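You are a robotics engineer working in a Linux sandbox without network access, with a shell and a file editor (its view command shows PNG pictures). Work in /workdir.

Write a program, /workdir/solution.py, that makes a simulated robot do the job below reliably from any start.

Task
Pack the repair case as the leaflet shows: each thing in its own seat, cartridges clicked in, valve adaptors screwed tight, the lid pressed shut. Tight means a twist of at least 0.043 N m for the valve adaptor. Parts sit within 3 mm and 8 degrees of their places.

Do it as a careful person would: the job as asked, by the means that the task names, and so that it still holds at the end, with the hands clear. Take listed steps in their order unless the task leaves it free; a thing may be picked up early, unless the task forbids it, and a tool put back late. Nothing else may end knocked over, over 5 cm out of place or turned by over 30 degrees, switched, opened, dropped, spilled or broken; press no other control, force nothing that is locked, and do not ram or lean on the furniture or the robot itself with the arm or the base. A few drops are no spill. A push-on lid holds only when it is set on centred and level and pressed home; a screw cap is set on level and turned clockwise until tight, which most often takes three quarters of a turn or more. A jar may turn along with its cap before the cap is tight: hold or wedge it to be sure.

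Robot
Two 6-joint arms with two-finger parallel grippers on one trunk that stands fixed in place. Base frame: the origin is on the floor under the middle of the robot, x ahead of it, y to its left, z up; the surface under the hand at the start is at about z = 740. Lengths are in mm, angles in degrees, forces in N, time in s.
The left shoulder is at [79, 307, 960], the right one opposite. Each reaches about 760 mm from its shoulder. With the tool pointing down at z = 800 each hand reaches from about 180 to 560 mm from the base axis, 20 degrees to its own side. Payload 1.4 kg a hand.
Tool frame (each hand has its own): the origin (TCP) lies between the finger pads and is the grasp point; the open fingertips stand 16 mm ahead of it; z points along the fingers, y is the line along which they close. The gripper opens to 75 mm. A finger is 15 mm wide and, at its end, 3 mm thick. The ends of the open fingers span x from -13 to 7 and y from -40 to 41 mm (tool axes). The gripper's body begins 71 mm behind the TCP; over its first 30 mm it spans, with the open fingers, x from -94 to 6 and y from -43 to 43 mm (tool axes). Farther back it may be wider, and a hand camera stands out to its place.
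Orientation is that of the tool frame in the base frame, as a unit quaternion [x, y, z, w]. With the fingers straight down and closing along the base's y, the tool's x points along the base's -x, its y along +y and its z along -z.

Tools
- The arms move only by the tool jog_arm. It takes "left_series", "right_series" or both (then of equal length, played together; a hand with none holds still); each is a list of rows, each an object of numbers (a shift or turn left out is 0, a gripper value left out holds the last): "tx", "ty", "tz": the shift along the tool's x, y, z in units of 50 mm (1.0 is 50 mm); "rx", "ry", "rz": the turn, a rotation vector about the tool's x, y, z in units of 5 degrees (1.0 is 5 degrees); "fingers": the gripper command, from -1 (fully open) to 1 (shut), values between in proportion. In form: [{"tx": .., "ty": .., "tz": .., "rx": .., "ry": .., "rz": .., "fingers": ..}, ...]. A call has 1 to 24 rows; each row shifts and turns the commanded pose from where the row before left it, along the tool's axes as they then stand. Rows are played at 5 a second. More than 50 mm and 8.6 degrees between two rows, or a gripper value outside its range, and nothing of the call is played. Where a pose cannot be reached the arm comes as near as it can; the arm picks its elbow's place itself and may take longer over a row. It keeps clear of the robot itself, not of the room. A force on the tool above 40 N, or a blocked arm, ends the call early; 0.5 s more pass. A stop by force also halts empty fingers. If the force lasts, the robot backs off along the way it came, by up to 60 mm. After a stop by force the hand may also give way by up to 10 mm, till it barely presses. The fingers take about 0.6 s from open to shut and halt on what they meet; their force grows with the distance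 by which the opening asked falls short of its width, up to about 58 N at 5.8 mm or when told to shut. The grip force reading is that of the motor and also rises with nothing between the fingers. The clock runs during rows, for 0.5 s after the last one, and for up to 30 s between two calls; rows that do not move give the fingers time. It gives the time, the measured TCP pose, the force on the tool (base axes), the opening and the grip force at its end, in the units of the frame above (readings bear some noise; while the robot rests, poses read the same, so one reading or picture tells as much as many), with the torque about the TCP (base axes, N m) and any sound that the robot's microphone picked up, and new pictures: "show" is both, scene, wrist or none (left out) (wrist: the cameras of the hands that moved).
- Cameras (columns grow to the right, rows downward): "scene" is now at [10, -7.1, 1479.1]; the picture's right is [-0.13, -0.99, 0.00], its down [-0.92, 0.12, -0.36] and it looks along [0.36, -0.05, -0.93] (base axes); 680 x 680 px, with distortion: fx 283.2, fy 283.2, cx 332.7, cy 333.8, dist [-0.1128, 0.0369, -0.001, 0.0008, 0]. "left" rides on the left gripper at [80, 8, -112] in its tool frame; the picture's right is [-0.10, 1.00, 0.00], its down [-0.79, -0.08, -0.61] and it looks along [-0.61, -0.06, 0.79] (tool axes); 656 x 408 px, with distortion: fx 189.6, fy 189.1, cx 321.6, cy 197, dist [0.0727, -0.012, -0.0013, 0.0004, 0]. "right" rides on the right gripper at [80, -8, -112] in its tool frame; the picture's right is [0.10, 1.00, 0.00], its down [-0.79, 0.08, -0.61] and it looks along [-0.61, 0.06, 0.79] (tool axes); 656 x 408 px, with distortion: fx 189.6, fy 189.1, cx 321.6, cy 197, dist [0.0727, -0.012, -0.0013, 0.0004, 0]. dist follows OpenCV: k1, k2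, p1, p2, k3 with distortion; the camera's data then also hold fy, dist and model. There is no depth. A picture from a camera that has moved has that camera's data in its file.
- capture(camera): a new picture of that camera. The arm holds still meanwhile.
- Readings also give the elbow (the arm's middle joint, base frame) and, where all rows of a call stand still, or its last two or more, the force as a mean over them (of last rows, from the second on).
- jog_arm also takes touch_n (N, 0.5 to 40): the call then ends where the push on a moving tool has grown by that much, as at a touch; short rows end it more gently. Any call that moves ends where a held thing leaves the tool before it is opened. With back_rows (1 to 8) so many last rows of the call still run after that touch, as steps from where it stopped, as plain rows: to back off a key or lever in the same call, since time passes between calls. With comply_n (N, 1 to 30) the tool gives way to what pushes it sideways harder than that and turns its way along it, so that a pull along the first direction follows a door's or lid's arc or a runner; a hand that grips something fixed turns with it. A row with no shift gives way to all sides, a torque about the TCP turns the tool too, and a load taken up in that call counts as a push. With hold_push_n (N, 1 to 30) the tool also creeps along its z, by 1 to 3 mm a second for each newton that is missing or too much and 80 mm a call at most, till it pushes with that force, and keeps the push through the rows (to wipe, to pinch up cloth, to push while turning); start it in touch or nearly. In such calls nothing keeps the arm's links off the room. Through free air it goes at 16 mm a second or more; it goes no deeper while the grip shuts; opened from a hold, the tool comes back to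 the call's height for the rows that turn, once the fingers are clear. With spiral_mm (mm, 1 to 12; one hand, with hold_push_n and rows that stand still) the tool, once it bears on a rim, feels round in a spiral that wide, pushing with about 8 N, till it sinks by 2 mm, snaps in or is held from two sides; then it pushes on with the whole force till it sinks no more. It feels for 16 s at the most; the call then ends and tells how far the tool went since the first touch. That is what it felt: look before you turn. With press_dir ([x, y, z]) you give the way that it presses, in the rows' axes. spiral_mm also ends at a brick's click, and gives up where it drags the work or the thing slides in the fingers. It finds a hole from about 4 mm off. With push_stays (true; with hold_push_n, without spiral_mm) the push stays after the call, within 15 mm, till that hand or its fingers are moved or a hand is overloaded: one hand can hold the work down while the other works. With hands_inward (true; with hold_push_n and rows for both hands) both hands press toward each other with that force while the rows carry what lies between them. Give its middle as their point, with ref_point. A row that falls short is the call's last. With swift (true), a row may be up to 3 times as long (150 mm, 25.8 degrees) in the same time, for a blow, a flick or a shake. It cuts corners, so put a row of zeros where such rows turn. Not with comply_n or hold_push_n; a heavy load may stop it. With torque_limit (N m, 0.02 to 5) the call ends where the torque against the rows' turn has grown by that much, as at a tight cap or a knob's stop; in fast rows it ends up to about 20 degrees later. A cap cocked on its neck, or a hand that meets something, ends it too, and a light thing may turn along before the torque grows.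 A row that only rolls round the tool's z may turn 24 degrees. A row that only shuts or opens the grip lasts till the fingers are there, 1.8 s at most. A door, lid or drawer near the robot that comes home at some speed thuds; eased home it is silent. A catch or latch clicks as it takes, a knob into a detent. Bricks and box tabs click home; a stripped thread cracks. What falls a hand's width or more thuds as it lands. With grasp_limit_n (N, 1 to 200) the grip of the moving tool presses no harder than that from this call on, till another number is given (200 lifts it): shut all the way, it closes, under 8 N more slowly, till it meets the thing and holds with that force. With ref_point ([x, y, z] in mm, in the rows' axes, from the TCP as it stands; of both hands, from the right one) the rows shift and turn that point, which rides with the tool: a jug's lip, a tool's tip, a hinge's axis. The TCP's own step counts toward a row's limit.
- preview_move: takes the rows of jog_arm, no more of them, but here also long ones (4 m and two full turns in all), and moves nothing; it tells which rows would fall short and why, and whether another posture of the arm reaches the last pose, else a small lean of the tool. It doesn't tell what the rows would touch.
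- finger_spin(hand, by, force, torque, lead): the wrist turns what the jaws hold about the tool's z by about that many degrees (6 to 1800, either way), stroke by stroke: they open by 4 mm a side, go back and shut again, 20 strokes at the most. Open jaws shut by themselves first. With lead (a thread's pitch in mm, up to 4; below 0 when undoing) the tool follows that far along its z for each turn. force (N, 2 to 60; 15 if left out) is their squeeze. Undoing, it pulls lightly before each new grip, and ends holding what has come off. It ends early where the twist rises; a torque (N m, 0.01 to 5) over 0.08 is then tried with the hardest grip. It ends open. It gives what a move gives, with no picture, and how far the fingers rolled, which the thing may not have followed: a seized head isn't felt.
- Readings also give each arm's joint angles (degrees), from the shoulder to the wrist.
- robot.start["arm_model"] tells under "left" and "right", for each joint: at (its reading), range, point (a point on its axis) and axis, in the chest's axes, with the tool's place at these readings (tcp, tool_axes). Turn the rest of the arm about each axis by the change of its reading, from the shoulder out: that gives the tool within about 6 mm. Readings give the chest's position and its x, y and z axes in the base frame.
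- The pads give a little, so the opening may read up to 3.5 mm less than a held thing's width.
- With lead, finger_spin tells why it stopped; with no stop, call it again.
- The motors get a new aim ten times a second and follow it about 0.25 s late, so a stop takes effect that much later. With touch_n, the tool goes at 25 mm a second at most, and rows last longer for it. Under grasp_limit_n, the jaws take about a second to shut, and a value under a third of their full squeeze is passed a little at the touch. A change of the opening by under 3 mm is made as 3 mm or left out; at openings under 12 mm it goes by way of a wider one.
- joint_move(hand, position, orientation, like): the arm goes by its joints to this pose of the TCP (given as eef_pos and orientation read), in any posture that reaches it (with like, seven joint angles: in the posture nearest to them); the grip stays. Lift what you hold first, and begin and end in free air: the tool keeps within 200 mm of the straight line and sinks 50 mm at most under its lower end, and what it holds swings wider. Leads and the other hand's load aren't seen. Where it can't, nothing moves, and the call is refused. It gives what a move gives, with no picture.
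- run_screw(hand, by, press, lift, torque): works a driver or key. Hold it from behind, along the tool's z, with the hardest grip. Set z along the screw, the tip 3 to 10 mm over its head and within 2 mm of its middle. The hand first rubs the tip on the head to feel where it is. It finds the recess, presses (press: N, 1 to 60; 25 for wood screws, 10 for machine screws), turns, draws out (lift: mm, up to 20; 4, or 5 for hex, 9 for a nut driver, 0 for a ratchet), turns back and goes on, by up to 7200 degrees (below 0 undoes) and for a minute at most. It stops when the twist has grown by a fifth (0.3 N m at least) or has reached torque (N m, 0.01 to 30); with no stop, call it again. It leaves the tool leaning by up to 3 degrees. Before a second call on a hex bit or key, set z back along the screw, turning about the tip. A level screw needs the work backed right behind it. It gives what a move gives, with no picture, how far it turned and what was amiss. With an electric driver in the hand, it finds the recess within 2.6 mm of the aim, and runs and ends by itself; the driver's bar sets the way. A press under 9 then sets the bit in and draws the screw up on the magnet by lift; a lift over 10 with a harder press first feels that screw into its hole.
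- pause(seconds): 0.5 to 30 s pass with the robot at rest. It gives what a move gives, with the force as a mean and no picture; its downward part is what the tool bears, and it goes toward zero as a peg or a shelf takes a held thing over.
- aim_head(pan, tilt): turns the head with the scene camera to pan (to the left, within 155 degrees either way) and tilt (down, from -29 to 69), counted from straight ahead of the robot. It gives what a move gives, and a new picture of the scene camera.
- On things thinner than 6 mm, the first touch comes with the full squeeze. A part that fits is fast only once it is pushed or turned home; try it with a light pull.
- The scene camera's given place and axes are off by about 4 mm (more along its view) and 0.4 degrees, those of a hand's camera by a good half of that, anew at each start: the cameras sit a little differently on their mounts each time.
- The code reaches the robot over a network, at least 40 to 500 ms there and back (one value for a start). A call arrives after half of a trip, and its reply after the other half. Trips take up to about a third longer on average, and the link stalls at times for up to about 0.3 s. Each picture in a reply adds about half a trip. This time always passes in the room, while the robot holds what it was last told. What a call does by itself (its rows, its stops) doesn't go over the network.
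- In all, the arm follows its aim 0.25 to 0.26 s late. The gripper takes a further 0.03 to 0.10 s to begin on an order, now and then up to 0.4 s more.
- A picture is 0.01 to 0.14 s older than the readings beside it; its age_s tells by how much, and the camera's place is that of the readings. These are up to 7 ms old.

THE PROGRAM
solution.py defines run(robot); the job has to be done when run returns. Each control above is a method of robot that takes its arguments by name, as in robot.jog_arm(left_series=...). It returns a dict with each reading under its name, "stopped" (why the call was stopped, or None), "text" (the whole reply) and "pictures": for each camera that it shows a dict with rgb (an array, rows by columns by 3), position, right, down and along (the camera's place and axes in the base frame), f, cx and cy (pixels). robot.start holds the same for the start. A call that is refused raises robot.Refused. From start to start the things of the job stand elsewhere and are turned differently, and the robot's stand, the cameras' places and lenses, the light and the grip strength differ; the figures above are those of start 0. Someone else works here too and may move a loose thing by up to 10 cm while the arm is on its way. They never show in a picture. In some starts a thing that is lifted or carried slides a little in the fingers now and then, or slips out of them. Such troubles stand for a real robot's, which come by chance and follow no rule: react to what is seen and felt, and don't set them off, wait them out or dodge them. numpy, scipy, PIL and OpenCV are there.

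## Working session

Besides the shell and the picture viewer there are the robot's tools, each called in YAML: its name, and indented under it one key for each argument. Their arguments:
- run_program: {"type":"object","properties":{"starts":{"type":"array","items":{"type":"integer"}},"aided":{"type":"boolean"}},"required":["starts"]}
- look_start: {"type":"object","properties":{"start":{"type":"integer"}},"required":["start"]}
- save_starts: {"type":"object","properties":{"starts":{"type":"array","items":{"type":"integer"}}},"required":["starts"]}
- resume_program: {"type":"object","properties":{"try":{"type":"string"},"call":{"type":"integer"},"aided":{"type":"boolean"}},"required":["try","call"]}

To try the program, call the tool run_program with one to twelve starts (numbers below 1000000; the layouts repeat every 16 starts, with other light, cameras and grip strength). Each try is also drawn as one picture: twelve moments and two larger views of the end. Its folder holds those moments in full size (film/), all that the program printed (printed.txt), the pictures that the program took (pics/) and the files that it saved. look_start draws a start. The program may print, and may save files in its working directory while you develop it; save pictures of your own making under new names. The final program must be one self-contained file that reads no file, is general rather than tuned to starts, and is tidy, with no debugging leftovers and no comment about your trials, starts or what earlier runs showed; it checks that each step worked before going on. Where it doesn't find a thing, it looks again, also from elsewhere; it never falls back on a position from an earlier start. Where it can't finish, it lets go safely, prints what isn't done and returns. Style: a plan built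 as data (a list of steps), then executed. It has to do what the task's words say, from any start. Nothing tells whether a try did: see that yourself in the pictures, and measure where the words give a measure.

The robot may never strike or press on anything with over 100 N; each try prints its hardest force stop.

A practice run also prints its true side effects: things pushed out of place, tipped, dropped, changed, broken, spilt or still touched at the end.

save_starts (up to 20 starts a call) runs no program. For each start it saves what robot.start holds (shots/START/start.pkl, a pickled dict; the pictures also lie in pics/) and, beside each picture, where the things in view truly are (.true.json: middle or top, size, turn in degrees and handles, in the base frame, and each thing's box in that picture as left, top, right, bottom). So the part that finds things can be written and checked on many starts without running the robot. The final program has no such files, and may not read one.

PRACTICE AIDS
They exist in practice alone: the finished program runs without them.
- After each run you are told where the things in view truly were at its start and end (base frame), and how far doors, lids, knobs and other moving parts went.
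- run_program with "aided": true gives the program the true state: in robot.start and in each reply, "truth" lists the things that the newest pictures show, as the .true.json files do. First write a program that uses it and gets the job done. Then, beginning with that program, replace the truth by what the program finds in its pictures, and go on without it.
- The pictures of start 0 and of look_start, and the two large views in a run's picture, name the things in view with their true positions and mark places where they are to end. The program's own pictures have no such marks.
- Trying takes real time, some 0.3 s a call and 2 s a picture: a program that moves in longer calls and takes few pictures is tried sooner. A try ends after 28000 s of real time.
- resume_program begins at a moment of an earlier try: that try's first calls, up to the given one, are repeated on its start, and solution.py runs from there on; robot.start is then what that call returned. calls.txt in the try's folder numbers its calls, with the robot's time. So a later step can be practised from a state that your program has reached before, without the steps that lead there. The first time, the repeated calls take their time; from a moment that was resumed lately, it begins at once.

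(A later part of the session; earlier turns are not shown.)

View /workdir/v/a.png

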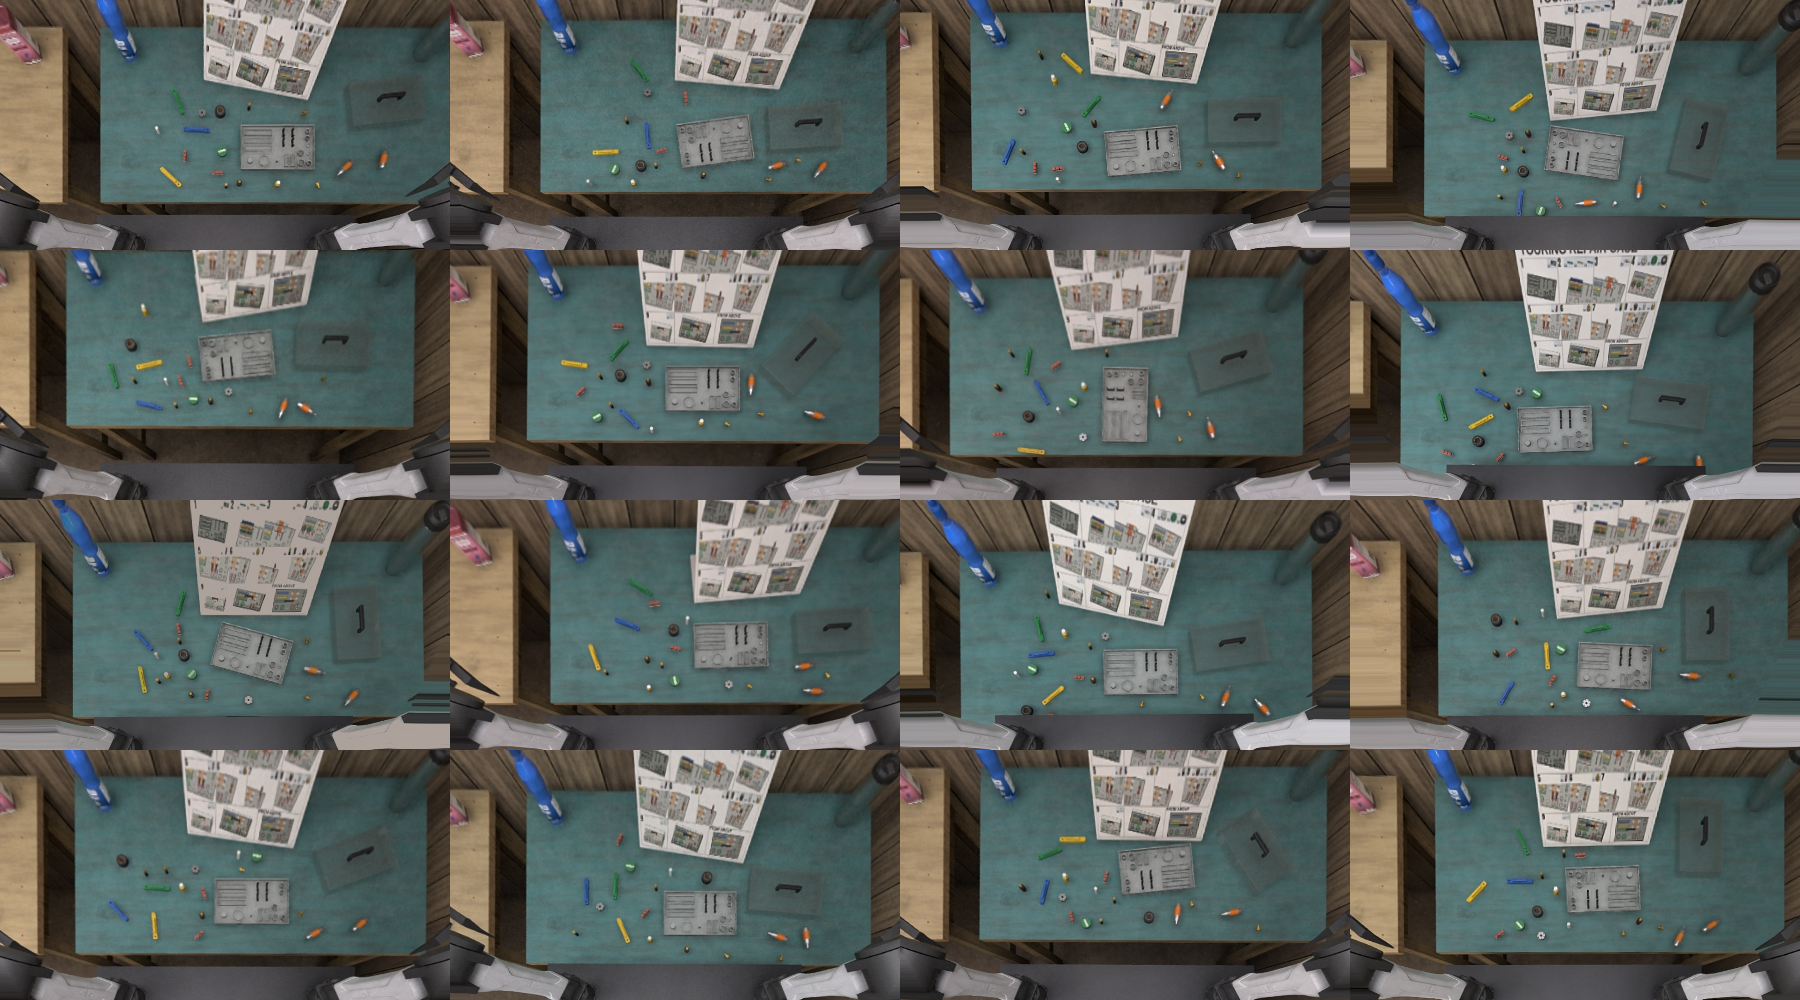

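```bash
cd /workdir && ls -la . src dev && wc -l src/*.py
```

```text
.:
total 104
drwxr-xr-x  9 agent agent  4096 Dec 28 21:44 .
drwxr-xr-x 22 root  root   4096 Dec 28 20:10 ..
-rwxr-xr-x  1 agent agent   276 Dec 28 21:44 build.sh
drwxr-xr-x  2 agent agent  4096 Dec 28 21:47 dev
drwxr-xr-x  2 agent agent  4096 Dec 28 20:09 pics
drwxr-xr-x 26 agent agent  4096 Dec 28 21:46 runs
drwxr-xr-x 18 agent agent  4096 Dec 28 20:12 shots
-rw-r--r--  1 agent agent 34767 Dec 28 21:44 solution.py
drwxr-xr-x  2 agent agent  4096 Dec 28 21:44 src
drwxr-xr-x  3 agent agent  4096 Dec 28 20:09 start0
-rw-r--r--  1 agent agent 21348 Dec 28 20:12 truths.txt
drwxr-xr-x  2 agent agent  4096 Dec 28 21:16 v

dev:
total 592
drwxr-xr-x 2 agent agent   4096 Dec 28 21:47 .
drwxr-xr-x 9 agent agent   4096 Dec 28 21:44 ..
-rw-r--r-- 1 agent agent   7173 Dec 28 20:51 E_left.pkl
-rw-r--r-- 1 agent agent   7173 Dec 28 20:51 E_right.pkl
-rw-r--r-- 1 agent agent    256 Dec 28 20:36 T013.npy
-rw-r--r-- 1 agent agent    734 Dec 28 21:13 an6.py
-rw-r--r-- 1 agent agent   1062 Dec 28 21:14 an7.py
-rw-r--r-- 1 agent agent    572 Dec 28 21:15 an7b.py
-rw-r--r-- 1 agent agent    614 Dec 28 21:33 an8.py
-rw-r--r-- 1 agent agent    593 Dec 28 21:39 an9.py
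-rw-r--r-- 1 agent agent   1799 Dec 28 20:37 armfit.py
-rw-r--r-- 1 agent agent   1972 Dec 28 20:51 armfit2.py
-rw-r--r-- 1 agent agent   2962 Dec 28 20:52 armfit3.py
-rw-r--r-- 1 agent agent  45386 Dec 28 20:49 b0.pkl
-rw-r--r-- 1 agent agent  45213 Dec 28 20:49 b1.pkl
-rw-r--r-- 1 agent agent    244 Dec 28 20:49 bundle.log
-rw-r--r-- 1 agent agent   1517 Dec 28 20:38 bundle.py
-rw-r--r-- 1 agent agent    642 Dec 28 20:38 bundle_up.py
-rw-r--r-- 1 agent agent   1046 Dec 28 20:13 cam.py
-rw-r--r-- 1 agent agent   4841 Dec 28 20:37 casefit.py
-rw-r--r-- 1 agent agent    945 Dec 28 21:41 col.py
-rw-r--r-- 1 agent agent    838 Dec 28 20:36 env.py
-rw-r--r-- 1 agent agent   3508 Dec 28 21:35 fing.py
-rw-r--r-- 1 agent agent   2324 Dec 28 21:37 fing2.py
-rw-r--r-- 1 agent agent    332 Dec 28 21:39 finger.pkl
-rw-r--r-- 1 agent agent  12434 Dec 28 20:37 fit0.pkl
-rw-r--r-- 1 agent agent  12502 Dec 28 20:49 fit1.pkl
-rw-r--r-- 1 agent agent 195790 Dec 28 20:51 fit2.pkl
-rw-r--r-- 1 agent agent   1819 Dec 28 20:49 geo.json
-rw-r--r-- 1 agent agent    921 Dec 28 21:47 heads.py
-rw-r--r-- 1 agent agent  49310 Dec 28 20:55 hyst.pkl
-rw-r--r-- 1 agent agent    940 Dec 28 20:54 hyst.py
-rw-r--r-- 1 agent agent    866 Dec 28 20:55 hyst2.py
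-rw-r--r-- 1 agent agent   2268 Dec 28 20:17 kin.py
-rw-r--r-- 1 agent agent    842 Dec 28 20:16 kin0.py
-rw-r--r-- 1 agent agent   1750 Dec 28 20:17 kin_.py
-rw-r--r-- 1 agent agent   1721 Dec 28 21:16 lay.py
-rw-r--r-- 1 agent agent    315 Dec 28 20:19 leaf.py
-rw-r--r-- 1 agent agent    689 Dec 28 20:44 parts0.py
-rw-r--r-- 1 agent agent   1459 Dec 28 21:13 plot.py
-rw-r--r-- 1 agent agent   1264 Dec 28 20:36 rect.py
-rw-r--r-- 1 agent agent    491 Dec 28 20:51 refit.py
-rw-r--r-- 1 agent agent   1310 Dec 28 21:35 t1.py
-rw-r--r-- 1 agent agent    422 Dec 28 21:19 v1.py
-rw-r--r-- 1 agent agent   1173 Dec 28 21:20 v2.py
-rw-r--r-- 1 agent agent    611 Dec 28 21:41 v3.py
-rw-r--r-- 1 agent agent    834 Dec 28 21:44 wrap.py
-rw-r--r-- 1 agent agent   1091 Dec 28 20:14 x1.py
-rw-r--r-- 1 agent agent   2101 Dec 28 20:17 x2.py
-rw-r--r-- 1 agent agent   1993 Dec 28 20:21 x3.py
-rw-r--r-- 1 agent agent   2609 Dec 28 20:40 x4.py
-rw-r--r-- 1 agent agent    752 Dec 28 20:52 x5.py
-rw-r--r-- 1 agent agent   1278 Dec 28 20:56 x6.py
-rw-r--r-- 1 agent agent   1033 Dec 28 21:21 x7.py
-rw-r--r-- 1 agent agent   1029 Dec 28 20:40 xh.py
-rw-r--r-- 1 agent agent    879 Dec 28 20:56 xj.py
-rw-r--r-- 1 agent agent   2151 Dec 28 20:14 xlib.py
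-rw-r--r-- 1 agent agent   1364 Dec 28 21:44 y1.py

src:
total 52
drwxr-xr-x 2 agent agent 4096 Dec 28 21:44 .
drwxr-xr-x 9 agent agent 4096 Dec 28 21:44 ..
-rw-r--r-- 1 agent agent 2703 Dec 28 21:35 a_head.py
-rw-r--r-- 1 agent agent 3654 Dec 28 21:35 b_mesh.py
-rw-r--r-- 1 agent agent 3144 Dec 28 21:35 c_kin.py
-rw-r--r-- 1 agent agent 6515 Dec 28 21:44 d_cam.py
-rw-r--r-- 1 agent agent 4894 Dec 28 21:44 e_match.py
-rw-r--r-- 1 agent agent 4410 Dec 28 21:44 f_case.py
-rw-r--r-- 1 agent agent 7249 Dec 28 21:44 h_arm.py
  101 src/a_head.py
   79 src/b_mesh.py
   66 src/c_kin.py
  132 src/d_cam.py
   97 src/e_match.py
   84 src/f_case.py
  146 src/h_arm.py
  705 total
```

```bash
cd /workdir && cat src/a_head.py src/b_mesh.py src/c_kin.py
```

```text
"""Pack the touring repair case as its leaflet shows.

The head camera finds the things on the bench. A hand camera then measures each thing, and the
case, by matching a drawing of it to the picture. The joints are steered one by one against their
friction. Lengths are in mm, angles in degrees, and a pose is a 4 x 4 matrix.
"""
import itertools
import math
from dataclasses import dataclass, field

import cv2
import numpy as np
from scipy.optimize import least_squares
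from scipy.spatial.transform import Rotation

BENCH_Z = 740.0


class Trouble(Exception):
    """A step did not go as it should."""


# ---------------------------------------------------------------- poses

def pose(place=(0, 0, 0), turn=None):
    result = np.zeros(np.shape(place)[:-1] + (4, 4)) + np.eye(4)
    result[..., :3, 3] = place
    if turn is not None:
        result[..., :3, :3] = turn
    return result


def shift(x=0.0, y=0.0, z=0.0):
    return pose(np.stack(np.broadcast_arrays(x, y, z), -1))


def turn_in_plane(angle, i, j):
    result = np.zeros(np.shape(angle) + (4, 4)) + np.eye(4)
    c, s = np.cos(np.radians(angle)), np.sin(np.radians(angle))
    result[..., i, i], result[..., i, j], result[..., j, i], result[..., j, j] = c, -s, s, c
    return result


def turn_x(angle):
    return turn_in_plane(angle, 1, 2)


def turn_y(angle):
    return turn_in_plane(angle, 2, 0)


def turn_z(angle):
    return turn_in_plane(angle, 0, 1)


def inverse(frame):
    return np.linalg.inv(frame)


def carry(frame, points):
    """Points in the frame's parent; a stack of frames takes a list of points."""
    turned = np.asarray(points, float) @ np.swapaxes(frame[..., :3, :3], -1, -2)
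    return turned + (frame[:3, 3] if frame.ndim == 2 else frame[..., None, :3, 3])


def from_six(six):
    """The pose of a shift and a rotation vector."""
    return pose(six[:3], cv2.Rodrigues(np.radians(np.asarray(six[3:6], float)))[0])


def to_six(frame):
    turn = Rotation.from_matrix(frame[..., :3, :3]).as_rotvec()
    return np.concatenate([frame[..., :3, 3], np.degrees(turn)], -1)


def between(first, second, share):
    """The pose at a share of the straight way from one pose to another."""
    return first @ from_six(to_six(inverse(first) @ second) * share)


def angle_of(y, x):
    return np.degrees(np.arctan2(y, x))


def yaw_of(frame, axis=0):
    return angle_of(frame[..., 1, axis], frame[..., 0, axis])


def lean_of(frame):
    """How far the z axis stands from upright."""
    return np.degrees(np.arccos(np.clip(frame[..., 2, 2], -1, 1)))


def wrapped(angle, period=360.0):
    return (angle + period / 2) % period - period / 2


def norm(vectors):
    return np.linalg.norm(vectors, axis=-1)


# ---------------------------------------------------------------- shapes

class Mesh:
    """Small four-cornered faces, each with its outward normal and its colour."""

    def __init__(self, quads, normals, colours):
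        self.quads = np.asarray(quads, float).reshape(-1, 4, 3)
        self.normals = np.asarray(normals, float).reshape(-1, 3)
        self.colours = np.broadcast_to(np.asarray(colours, float), self.normals.shape)

    def moved(self, frame):
        return Mesh(carry(frame, self.quads), self.normals @ frame[:3, :3].T, self.colours)

    def only(self, kept):
        return Mesh(self.quads[kept], self.normals[kept], self.colours[kept])

    def corners(self):
        return self.quads.reshape(-1, 3)


def joined(meshes):
    return Mesh(*(np.concatenate([getattr(mesh, name) for mesh in meshes])
                  for name in ("quads", "normals", "colours")))


def sheet(corners, behind, colour, step):
    """A four-cornered face that looks away from a point behind it, cut into small ones."""
    a, b, c, d = np.asarray(corners, float)
    u = np.linspace(0, 1, 2 + int(max(norm(b - a), norm(c - d)) / step))[:, None, None]
    v = np.linspace(0, 1, 2 + int(max(norm(d - a), norm(c - b)) / step))[None, :, None]
    net = (a + (b - a) * u) * (1 - v) + (d + (c - d) * u) * v
    quads = np.stack([net[:-1, :-1], net[1:, :-1], net[1:, 1:], net[:-1, 1:]], 2).reshape(-1, 4, 3)
    normal = np.cross(c - a, d - b)
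    normal *= np.sign(normal @ (a - behind)) / norm(normal)
    return Mesh(quads, np.tile(normal, (len(quads), 1)), colour)


def loft(sections, colour, step=6.0):
    """A body through rectangles, each given as (z, least x, most x, least y, most y)."""
    rings = np.array([[(x0, y0, z), (x1, y0, z), (x1, y1, z), (x0, y1, z)] for z, x0, x1, y0, y1 in sections], float)
    faces = [sheet(rings[0], rings[1].mean(0), colour, step), sheet(rings[-1], rings[-2].mean(0), colour, step)]
    for (low, high), i in itertools.product(zip(rings, rings[1:]), range(4)):
        faces.append(sheet([low[i - 1], low[i], high[i], high[i - 1]], (low + high).mean(0) / 2, colour, step))
    return joined(faces)


def box(xs, ys, zs, colour, step=6.0):
    return loft([(z, *xs, *ys) for z in zs], colour, step)


def lathe(outline, sides=20, step=5.0):
    """A body turned about z. The outline runs outward, up and inward as (radius, height, colour)."""
    angles = np.linspace(0, 2 * np.pi, sides + 1)
    spokes = np.stack([np.cos(angles), np.sin(angles), 0 * angles], 1)
    middles = (spokes[1:] + spokes[:-1]) / 2
    rings = []
    for (r0, z0, _), (r1, z1, colour) in zip(outline, outline[1:]):
        length = math.hypot(r1 - r0, z1 - z0)
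        normals = (middles * (z1 - z0) + [0, 0, r0 - r1]) / length
        cuts = np.linspace((r0, z0), (r1, z1), 1 + math.ceil(length / step))
        for (ra, za), (rb, zb) in zip(cuts, cuts[1:]):
            a, b = spokes * ra + [0, 0, za], spokes * rb + [0, 0, zb]
            rings.append(Mesh(np.stack([a[:-1], a[1:], b[1:], b[:-1]], 1), normals, colour))
    return joined(rings)


def tube(inner, outer, zs, colour):
    low, high = zs
    outline = [(outer, low), (outer, high), (inner, high)] + [(inner, low)] * (inner > 0)
    return lathe([(r, z, colour) for r, z in outline], sides=max(14, int(outer * 1.6)))


def fence(half_x, half_y, thick, zs, colour):
    """Four walls round a rectangle."""
    x, y = half_x + thick, half_y + thick
    return joined([box((-x, x), (half_y, y), zs, colour), box((-x, x), (-y, -half_y), zs, colour),
                   box((half_x, x), (-half_y, half_y), zs, colour), box((-x, -half_x), (-half_y, half_y), zs, colour)])


# ---------------------------------------------------------------- the arms' build

SIGNS = {"left": -1, "right": 1}
JOINT_RANGE = np.array([[-148, -88, 16, -88, 2, -118], [173, 118, 175, 88, 178, 118]], float)
UPPER_ARM, FOREARM, WRIST_LINK = 264.0, (-60.0, 0.0, 245.0), 74.0
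TCP_FROM_WRIST = np.array([44.0, 0.0, 166.3])
DOWN = turn_y(180)


def arm_base(side):
    return np.array([60.0, -300.0 * SIGNS[side], 960.0])


def elbow_pose(side, joints):
    turned = pose(arm_base(side)) @ turn_z(SIGNS[side] * joints[..., 0])
    return turned @ shift(20) @ turn_y(joints[..., 1]) @ shift(z=UPPER_ARM)


def tool_pose(side, joints):
    sign = SIGNS[side]
    wrist = elbow_pose(side, joints) @ turn_y(joints[..., 2]) @ pose(FOREARM) @ turn_y(joints[..., 3])
    hand = shift(z=WRIST_LINK) @ turn_x(sign * (joints[..., 4] - 90)) @ turn_z(sign * joints[..., 5])
    return wrist @ hand @ pose(TCP_FROM_WRIST)


def joints_for(side, tool):
    """The joint angles for tool poses. A pose that is too far off gets a straight elbow."""
    sign = SIGNS[side]
    x, y, z = np.moveaxis((tool @ pose(-TCP_FROM_WRIST))[..., :3, 3] - arm_base(side), -1, 0)
    heading = angle_of(y, x)
    seen = turn_z(-heading) @ tool
    pitch = angle_of(seen[..., 0, 2], seen[..., 2, 2]) % 360
    swing = -np.degrees(np.arcsin(np.clip(seen[..., 1, 2], -1, 1)))
    roll = yaw_of(turn_x(-swing) @ turn_y(-pitch) @ seen)
    out = np.hypot(x, y) - 20 - WRIST_LINK * np.sin(np.radians(pitch))
    up = z - WRIST_LINK * np.cos(np.radians(pitch))
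    forearm = norm(FOREARM)
    bend = np.arccos(np.clip((out ** 2 + up ** 2 - UPPER_ARM ** 2 - forearm ** 2) / (2 * UPPER_ARM * forearm), -1, 1))
    shoulder = angle_of(out, up) - angle_of(forearm * np.sin(bend), UPPER_ARM + forearm * np.cos(bend))
    elbow = np.degrees(bend) - angle_of(FOREARM[0], FOREARM[2])
    return np.stack([sign * heading, shoulder, elbow, pitch - shoulder - elbow, 90 + sign * swing, sign * roll], -1)


def joint_room(joints):
    """How far the nearest joint is from an end of its range."""
    return np.minimum(joints - JOINT_RANGE[0], JOINT_RANGE[1] - joints).min(-1)


def leverage(side, joints, point=(0, 0, 0)):
    """How a point of the tool shifts, and how the tool turns, for a degree of each joint: a 6 x 6 matrix."""
    here, nudged = (tool_pose(side, angles) @ pose(point) for angles in (joints, joints + 0.01 * np.eye(6)))
    return np.hstack([nudged[:, :3, 3] - here[:3, 3], to_six(nudged @ inverse(here))[:, 3:]]).T / 0.01


def read_joints(side, reply):
    """The joint readings, with their rounding undone by the places of the tool and the elbow."""
    def places(angles):
        return np.concatenate([tool_pose(side, angles)[..., :3, 3], elbow_pose(side, angles)[..., :3, 3]], -1)

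    joints = np.delete(np.array(reply[side + "_joint angles"], float), 2)
    slope = (places(joints + 0.01 * np.eye(6)) - places(joints)).T / 0.01
    miss = np.concatenate([reply[side + "_eef_pos"], reply[side + "_elbow"]]) - places(joints)
    weighted = slope.T * [100, 100, 100, 9, 9, 0]
    return joints + np.linalg.solve(weighted @ slope + 800 * np.eye(6), weighted @ miss)
```

```bash
cd /workdir && cat src/d_cam.py src/e_match.py src/f_case.py
```

```text
# ---------------------------------------------------------------- pictures

BENCH_COLOUR = np.float32([76, 102, 101])


class Picture:
    """A picture with its lens and its camera's pose, with the colour cast taken out by the bench's colour."""

    def __init__(self, data):
        rgb = np.asarray(data["rgb"])[..., :3].astype(np.float32)
        red, green, blue = np.moveaxis(rgb, -1, 0)
        teal = (green > 1.2 * red) & (blue > 1.1 * red) & (blue < 1.25 * green) & (green > 45)
        self.rgb = rgb * (BENCH_COLOUR / np.median(rgb[teal], 0)) if teal.sum() > 500 else rgb
        self.height, self.width = rgb.shape[:2]
        self.matrix = np.array([[data["f"], 0, data["cx"]], [0, data.get("fy", data["f"]), data["cy"]], [0, 0, 1]], float)
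        self.dist = np.array(data.get("dist", np.zeros(5)), float)
        left, _, right = np.linalg.svd(np.array([data["right"], data["down"], data["along"]], float).T)
        self.camera = pose(data["position"], left @ right)
        self.hidden = np.zeros((self.height, self.width), bool)

    def pixels(self, points):
        """Where points in the camera's frame show."""
        depth = np.maximum(points[..., 2], 1e-3)
        x, y = points[..., 0] / depth, points[..., 1] / depth
        r2 = np.minimum(x * x + y * y, 4.5)
        k1, k2, p1, p2, k3 = self.dist
        gain = 1 + r2 * (k1 + r2 * (k2 + r2 * k3))
        cross = np.clip(x * y, -2.25, 2.25)
        u = x * gain + 2 * p1 * cross + p2 * (r2 + 2 * np.minimum(x * x, r2))
        v = y * gain + 2 * p2 * cross + p1 * (r2 + 2 * np.minimum(y * y, r2))
        return np.stack([u, v], -1) * np.diag(self.matrix)[:2] + self.matrix[:2, 2]

    def rays(self, pixels):
        """The lines of sight of pixels, in the camera's frame, at depth one."""
        flat = np.asarray(pixels, np.float64).reshape(-1, 1, 2)
        plane = cv2.undistortPointsIter(flat, self.matrix, self.dist, None, None, (1, 12, 0)).reshape(-1, 2)
        return np.column_stack([plane, np.ones(len(plane))])

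    def view_of(self, frame):
        return inverse(self.camera) @ frame

    def at_height(self, pixels, z):
        """The points of the base frame at height z that show at pixels."""
        rays = self.rays(pixels) @ self.camera[:3, :3].T
        return self.camera[:3, 3] + rays * ((z - self.camera[2, 3]) / np.minimum(rays[:, 2:], -1e-3))

    def shows(self, points, margin=0):
        """Which points of the base frame are in plain view."""
        seen = carry(inverse(self.camera), points)
        u, v = np.moveaxis(self.pixels(seen), -1, 0)
        inside = (np.minimum(u, self.width - 1 - u) > margin) & (np.minimum(v, self.height - 1 - v) > margin)
        covered = self.hidden[np.clip(v, 0, self.height - 1).astype(int), np.clip(u, 0, self.width - 1).astype(int)]
        return inside & (seen[..., 2] > 20) & ~covered

    def without(self, meshes, border=2):
        """The same picture with meshes of the base frame blanked out."""
        other = object.__new__(Picture)
        vars(other).update(vars(self), hidden=self.hidden.copy())
        for mesh in meshes:
            drawing = draw(self, mesh.moved(inverse(self.camera)), fine=1)
            if drawing is not None:
                other.hidden[drawing.window] |= grown(drawing.cover, border) > 0
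        return other


def grown(image, radius):
    return cv2.dilate(image, cv2.getStructuringElement(cv2.MORPH_ELLIPSE, (2 * radius + 1,) * 2))


def sample(image, pixels):
    """The image's values at a list or a grid of pixels."""
    grid = np.asarray(pixels, np.float32)
    values = cv2.remap(image, grid if grid.ndim == 3 else grid[None], None, cv2.INTER_LINEAR, borderMode=cv2.BORDER_REPLICATE)
    return values if grid.ndim == 3 else values[0]


def smoothed(image, weight, sigma):
    """The image blurred, with the pixels of zero weight left out."""
    total = cv2.GaussianBlur(weight, (0, 0), sigma)[..., None]
    return cv2.GaussianBlur(image * weight[..., None], (0, 0), sigma) / (total + 1e-6)


@dataclass
class Drawing:
    window: tuple
    colour: np.ndarray
    cover: np.ndarray
    depth: np.ndarray


def draw(picture, mesh, margin=12, fine=3):
    """Paint a mesh that is given in the camera's frame, far faces first."""
    centres = mesh.quads.mean(1)
    corners = picture.pixels(mesh.quads)
    size = np.array([picture.width, picture.height])
    seen = ((centres * mesh.normals).sum(1) < 0) & (mesh.quads[..., 2].min(1) > 10)
    seen &= (corners.max(1) > 0).all(1) & (corners.min(1) < size).all(1) & (np.abs(corners).max((1, 2)) < 3000)
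    faces = np.flatnonzero(seen)
    if len(faces) == 0:
        return None
    faces = faces[np.argsort(-norm(centres[faces]))]
    low = np.clip(corners[faces].min((0, 1)) - margin, 0, size).astype(int)
    high = np.clip(corners[faces].max((0, 1)) + margin, 0, size).astype(int)
    width, height = high - low
    order = np.zeros((height * fine, width * fine), np.uint16)
    for rank, quad in enumerate(np.rint(((corners[faces] - low + 0.5) * fine - 0.5) * 16).astype(np.int32), 1):
        cv2.fillConvexPoly(order, quad, rank, cv2.LINE_8, 4)
    light = 0.62 + 0.38 * np.clip(mesh.normals[faces] @ picture.camera[2, :3], -0.5, 1)
    palette = np.zeros((len(faces) + 1, 4), np.float32)
    palette[1:, :3], palette[1:, 3] = mesh.colours[faces] * light[:, None], 1
    painted = cv2.resize(palette[order], (width, height), interpolation=cv2.INTER_AREA)
    nearest = cv2.dilate(order, np.ones((3 * fine, 3 * fine), np.uint8))[fine // 2::fine, fine // 2::fine]
    depth = np.concatenate([[0], centres[faces, 2]]).astype(np.float32)[nearest]
    return Drawing((slice(low[1], high[1]), slice(low[0], high[0])), painted[..., :3], painted[..., 3], depth)


def painter(mesh):
    """A function that paints the mesh, as bright as the real thing, on the blurred ground round it."""
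    def paint(picture, view, margin):
        drawing = draw(picture, mesh.moved(view), margin)
        if drawing is None:
            return None
        real, visible = picture.rgb[drawing.window], ~picture.hidden[drawing.window]
        around = ((grown(drawing.cover, 2) == 0) & visible).astype(np.float32)
        ground = smoothed(real, around + 1e-3, 4)
        solid = (drawing.cover > 0.9) & visible
        gain = np.clip(np.median(real[solid].sum(1) / drawing.colour[solid].sum(1)), 0.7, 1.4) if solid.any() else 1
        drawing.colour = drawing.colour * np.float32(gain) + (1 - drawing.cover[..., None]) * ground
        return drawing
    return paint


# ---------------------------------------------------------------- matching drawings to pictures

def tones(rgb):
    """Brightness and two colour differences, all as logarithms, so that shade drops out."""
    mix = np.array([[0.33, 0.34, 0.33], [0.6, -0.6, 0], [0.3, 0.3, -0.6]], np.float32)
    return np.log(np.maximum(rgb, 0) + 14) @ mix.T


def band(image, weight, blur):
    """The detail of an image at one scale."""
    return smoothed(image, weight, blur) - smoothed(image, weight, 2.5 * blur + 2)


@dataclass
class Match:
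    view: np.ndarray
    score: float = 0.0
    count: int = 0
    information: np.ndarray = field(default_factory=lambda: np.zeros((6, 6)))


def compare(picture, paint, view, blur):
    """The drawn and the real detail round a thing, or None where too little of it shows."""
    drawing = paint(picture, view, int(8 + 4 * blur))
    if drawing is None or min(drawing.cover.shape) < 8:
        return None
    weight = (~picture.hidden[drawing.window]).astype(np.float32)
    want = band(tones(cv2.GaussianBlur(drawing.colour, (0, 0), 0.6)), weight, blur)
    real = band(tones(picture.rgb[drawing.window]), weight, blur)
    usable = (grown(1 - weight, 1 + int(blur)) == 0) & (grown(drawing.cover, 1 + int(blur)) > 0)
    return (drawing, want, real, usable) if usable.sum() > 25 else None


def slide(picture, paint, view, blur, reach):
    """Turn the line of sight by up to `reach` pixels, to where the drawing fits the picture best."""
    found = compare(picture, paint, view, blur)
    if found is None:
        return view
    drawing, want, _, usable = found
    visible = (~picture.hidden).astype(np.float32)
    whole = band(tones(picture.rgb), visible, blur) * visible[..., None]
    rows, columns = drawing.window
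    area = cv2.copyMakeBorder(whole, *[reach] * 4, cv2.BORDER_CONSTANT)
    area = area[rows.start:rows.stop + 2 * reach, columns.start:columns.stop + 2 * reach]
    overlap = cv2.matchTemplate(area, want * usable[..., None], cv2.TM_CCORR)
    energy = cv2.matchTemplate((area ** 2).sum(2), usable.astype(np.float32), cv2.TM_CCORR)
    best = np.array(cv2.minMaxLoc(overlap / np.sqrt(energy + 0.3 * (want[usable] ** 2).sum()))[3]) - reach
    middle = np.argwhere(usable).mean(0)[::-1] + [columns.start, rows.start]
    before, after = (ray / norm(ray) for ray in picture.rays([middle, middle + best]))
    return pose(turn=cv2.Rodrigues(np.cross(before, after))[0]) @ view


def match(picture, paint, view, spread, blurs, anchor=None):
    """Move a thing's pose in the camera's frame till its drawing lies on the picture.

    `spread` holds how far it may stray from `anchor` in each of its own six freedoms.
    """
    anchor = view if anchor is None else anchor
    prior = np.diag(1 / np.asarray(spread, float) ** 2)
    nudges = [from_six(0.01 * unit) for unit in np.eye(6)]
    result = Match(view)
    for blur in blurs:
        found = compare(picture, paint, view, blur)
        if found is None:
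            return Match(view)
        drawing, want, real, usable = found
        slope = np.stack(np.gradient(want, axis=(1, 0)), -1)
        strength = np.sqrt((slope ** 2).sum((2, 3)))
        depth = np.where(drawing.depth > 0, drawing.depth, grown(drawing.depth, 4))
        chosen = np.argwhere(usable & (depth > 0) & (strength > 0.12 * np.percentile(strength[usable], 95)))
        if len(chosen) < 20:
            return Match(view)
        stride = 1 + len(chosen) // 9000
        rows, columns = chosen[::stride].T
        corner = np.array([drawing.window[1].start, drawing.window[0].start])
        points = carry(inverse(view), picture.rays(np.stack([columns, rows], 1) + corner) * depth[rows, columns, None])
        here = picture.pixels(carry(view, points))
        motion = np.stack([picture.pixels(carry(view @ nudge, points)) - here for nudge in nudges], -1) / 0.01
        jacobian = slope[rows, columns] @ motion
        wanted = want[rows, columns]
        weight = np.ones((len(rows), 1))
        for _ in range(8):
            got = sample(real, picture.pixels(carry(view, points)) - corner)
            gain = math.sqrt((weight * got ** 2).sum() / (weight * wanted ** 2).sum() + 1e-9)
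            error = got / gain - wanted
            size = (error ** 2).sum(1, keepdims=True)
            noise = np.median(size) + 1e-5
            weight = 1 / (1 + size / (4 * noise))
            weighted = (jacobian * weight[..., None]).reshape(-1, 6) * stride / (noise * (6 + 8 * blur ** 2))
            information = weighted.T @ jacobian.reshape(-1, 6)
            pull = weighted.T @ error.ravel() + prior @ to_six(inverse(anchor) @ view)
            view = view @ from_six(-np.linalg.solve(information + prior, pull))
        score = (got * wanted).sum() / math.sqrt((got ** 2).sum() * (wanted ** 2).sum() + 1e-9)
        result = Match(view, float(score), len(chosen), information)
    return result


# ---------------------------------------------------------------- the case

CASE_HALF = (144.0, 87.0)
FLOOR, WALL_TOP, WALL_THICK = 4.5, 12.9, 2.8
CASE_GREY, BLACK = (130, 130, 130), (42, 42, 42)
LEVER_SEATS = [(-75.9, -1.9), (-75.9, 29.1), (-75.9, 60.0)]
CLIP_XS, CLIP_YS = (24.1, 60.1), (57.3, 19.2)
PAD_SEATS = [(36.1, -49.9), (62.0, -49.9)]
CELL_SEATS = [(117.8, 63.9), (117.8, 37.0)]
STUDS = [(120.6, 7.7), (120.6, -22.9)]
TAPE_SEAT, TIN_SEAT, KEY_SEAT = (-107.8, -50.8), (-51.9, -50.9), (-1.85, -53.8)
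HEAD_SEAT, GLUE_SEAT, CHALK_SEAT = (91.9, -20.9), (93.0, -59.9), (123.9, -61.9)


def case_mesh():
    def ring(place, inner, top, thick=2.6):
        return tube(inner, inner + thick, (FLOOR, top), CASE_GREY).moved(shift(*place))

    half_x, half_y = (half - WALL_THICK for half in CASE_HALF)
    wall = fence(half_x, half_y, WALL_THICK, (0, WALL_TOP), CASE_GREY)
    inner = (np.abs(wall.quads[..., :2]).max(1) < [half_x + 0.1, half_y + 0.1]).all(1)
    wall.quads[inner, :, 2] = np.maximum(wall.quads[inner, :, 2], FLOOR)
    clip = joined([box((-3.6, 3.6), ys, (FLOOR, top), BLACK)
                   for ys, top in (((-12.15, 12.15), 6.1), ((12.15, 14.05), 20.1), ((-14.05, -12.15), 20.1))])
    parts = [wall, ring(TAPE_SEAT, 0, 14.1, 10.9), ring(TIN_SEAT, 19.6, 9.0), ring(KEY_SEAT, 0, 18.3, 3.7),
             ring(HEAD_SEAT, 9.7, 11.6), ring(GLUE_SEAT, 10.6, 11.5)]
    parts += [fence(52.7, 8.7, 2.55, (FLOOR, 8.6), CASE_GREY).moved(shift(*seat)) for seat in LEVER_SEATS]
    parts += [fence(6.25, 21.85, 2.55, (FLOOR, 9.0), CASE_GREY).moved(shift(*seat)) for seat in PAD_SEATS]
    parts += [clip.moved(shift(x, y)) for x in CLIP_XS for y in CLIP_YS]
    parts += [ring(seat, 6.75, 13.5) for seat in (*CELL_SEATS, CHALK_SEAT)]
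    parts += [ring(seat, 0, 7.0, 5.5) for seat in STUDS]
    parts += [tube(0, 2.35, (7, 16), (165, 165, 165)).moved(shift(*seat)) for seat in STUDS]
    mesh = joined(parts)
    return mesh.only(mesh.normals[:, 2] > -0.5)


def stamp(heights, mesh, corner, scale=1, base=0.0):
    """Raise a map of heights to the top of a mesh. Rows run along y and columns along x."""
    tops = mesh.quads[..., 2].max(1) - base
    faces = np.flatnonzero(mesh.normals[:, 2] > 0.05)
    layer = np.zeros_like(heights)
    for face in faces[np.argsort(tops[faces])]:
        outline = np.rint((mesh.quads[face, :, :2] - corner) * scale * 16).astype(np.int32)
        cv2.fillConvexPoly(layer, outline, float(tops[face]), cv2.LINE_8, 4)
    np.maximum(heights, layer, out=heights)


def case_painter(mesh):
    """A function that paints the case on the bench, with its floor darker near the ribs."""
    corner, heights = np.array([-160, -100]), np.zeros((800, 1280), np.float32)
    stamp(heights, mesh, corner, 4, FLOOR)
    shade = np.exp(-0.35 * cv2.GaussianBlur(np.minimum(heights / 4, 1), (0, 0), 12)
                   - 0.55 * cv2.GaussianBlur(np.minimum(heights / 12, 1), (0, 0), 17))
    sight_lines = {}

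    def paint(picture, view, margin):
        drawing = draw(picture, mesh.moved(view), margin)
        if drawing is None:
            return None
        lens = picture.matrix.tobytes()
        if lens not in sight_lines:
            grid = np.mgrid[:picture.height, :picture.width][::-1].transpose(1, 2, 0)
            sight_lines[lens] = picture.rays(grid).reshape(picture.rgb.shape).astype(np.float32)
        eye = inverse(view).astype(np.float32)
        rays = sight_lines[lens][drawing.window] @ eye[:3, :3].T
        depth = (FLOOR - eye[2, 3]) / np.minimum(rays[..., 2], -1e-3)
        spots = eye[:2, 3] + rays[..., :2] * depth[..., None]
        inside = (np.abs(spots) < np.subtract(CASE_HALF, 0.5)).all(2)
        floor = sample(shade, (spots - corner) * 4)[..., None] * np.float32(CASE_GREY)
        ground = np.where(inside[..., None], floor, 0.8 * BENCH_COLOUR)
        drawing.colour = (drawing.colour + (1 - drawing.cover[..., None]) * ground).astype(np.float32)
        visible = inside & ~picture.hidden[drawing.window]
        if visible.any():
            drawing.colour *= np.median(picture.rgb[drawing.window][visible] / drawing.colour[visible], 0)
        drawing.depth = np.where((drawing.depth == 0) & inside, depth, drawing.depth).astype(np.float32)
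        drawing.cover = np.maximum(drawing.cover, inside).astype(np.float32)
        return drawing
    return paint


CASE_MESH = case_mesh()
paint_case = case_painter(CASE_MESH)
```

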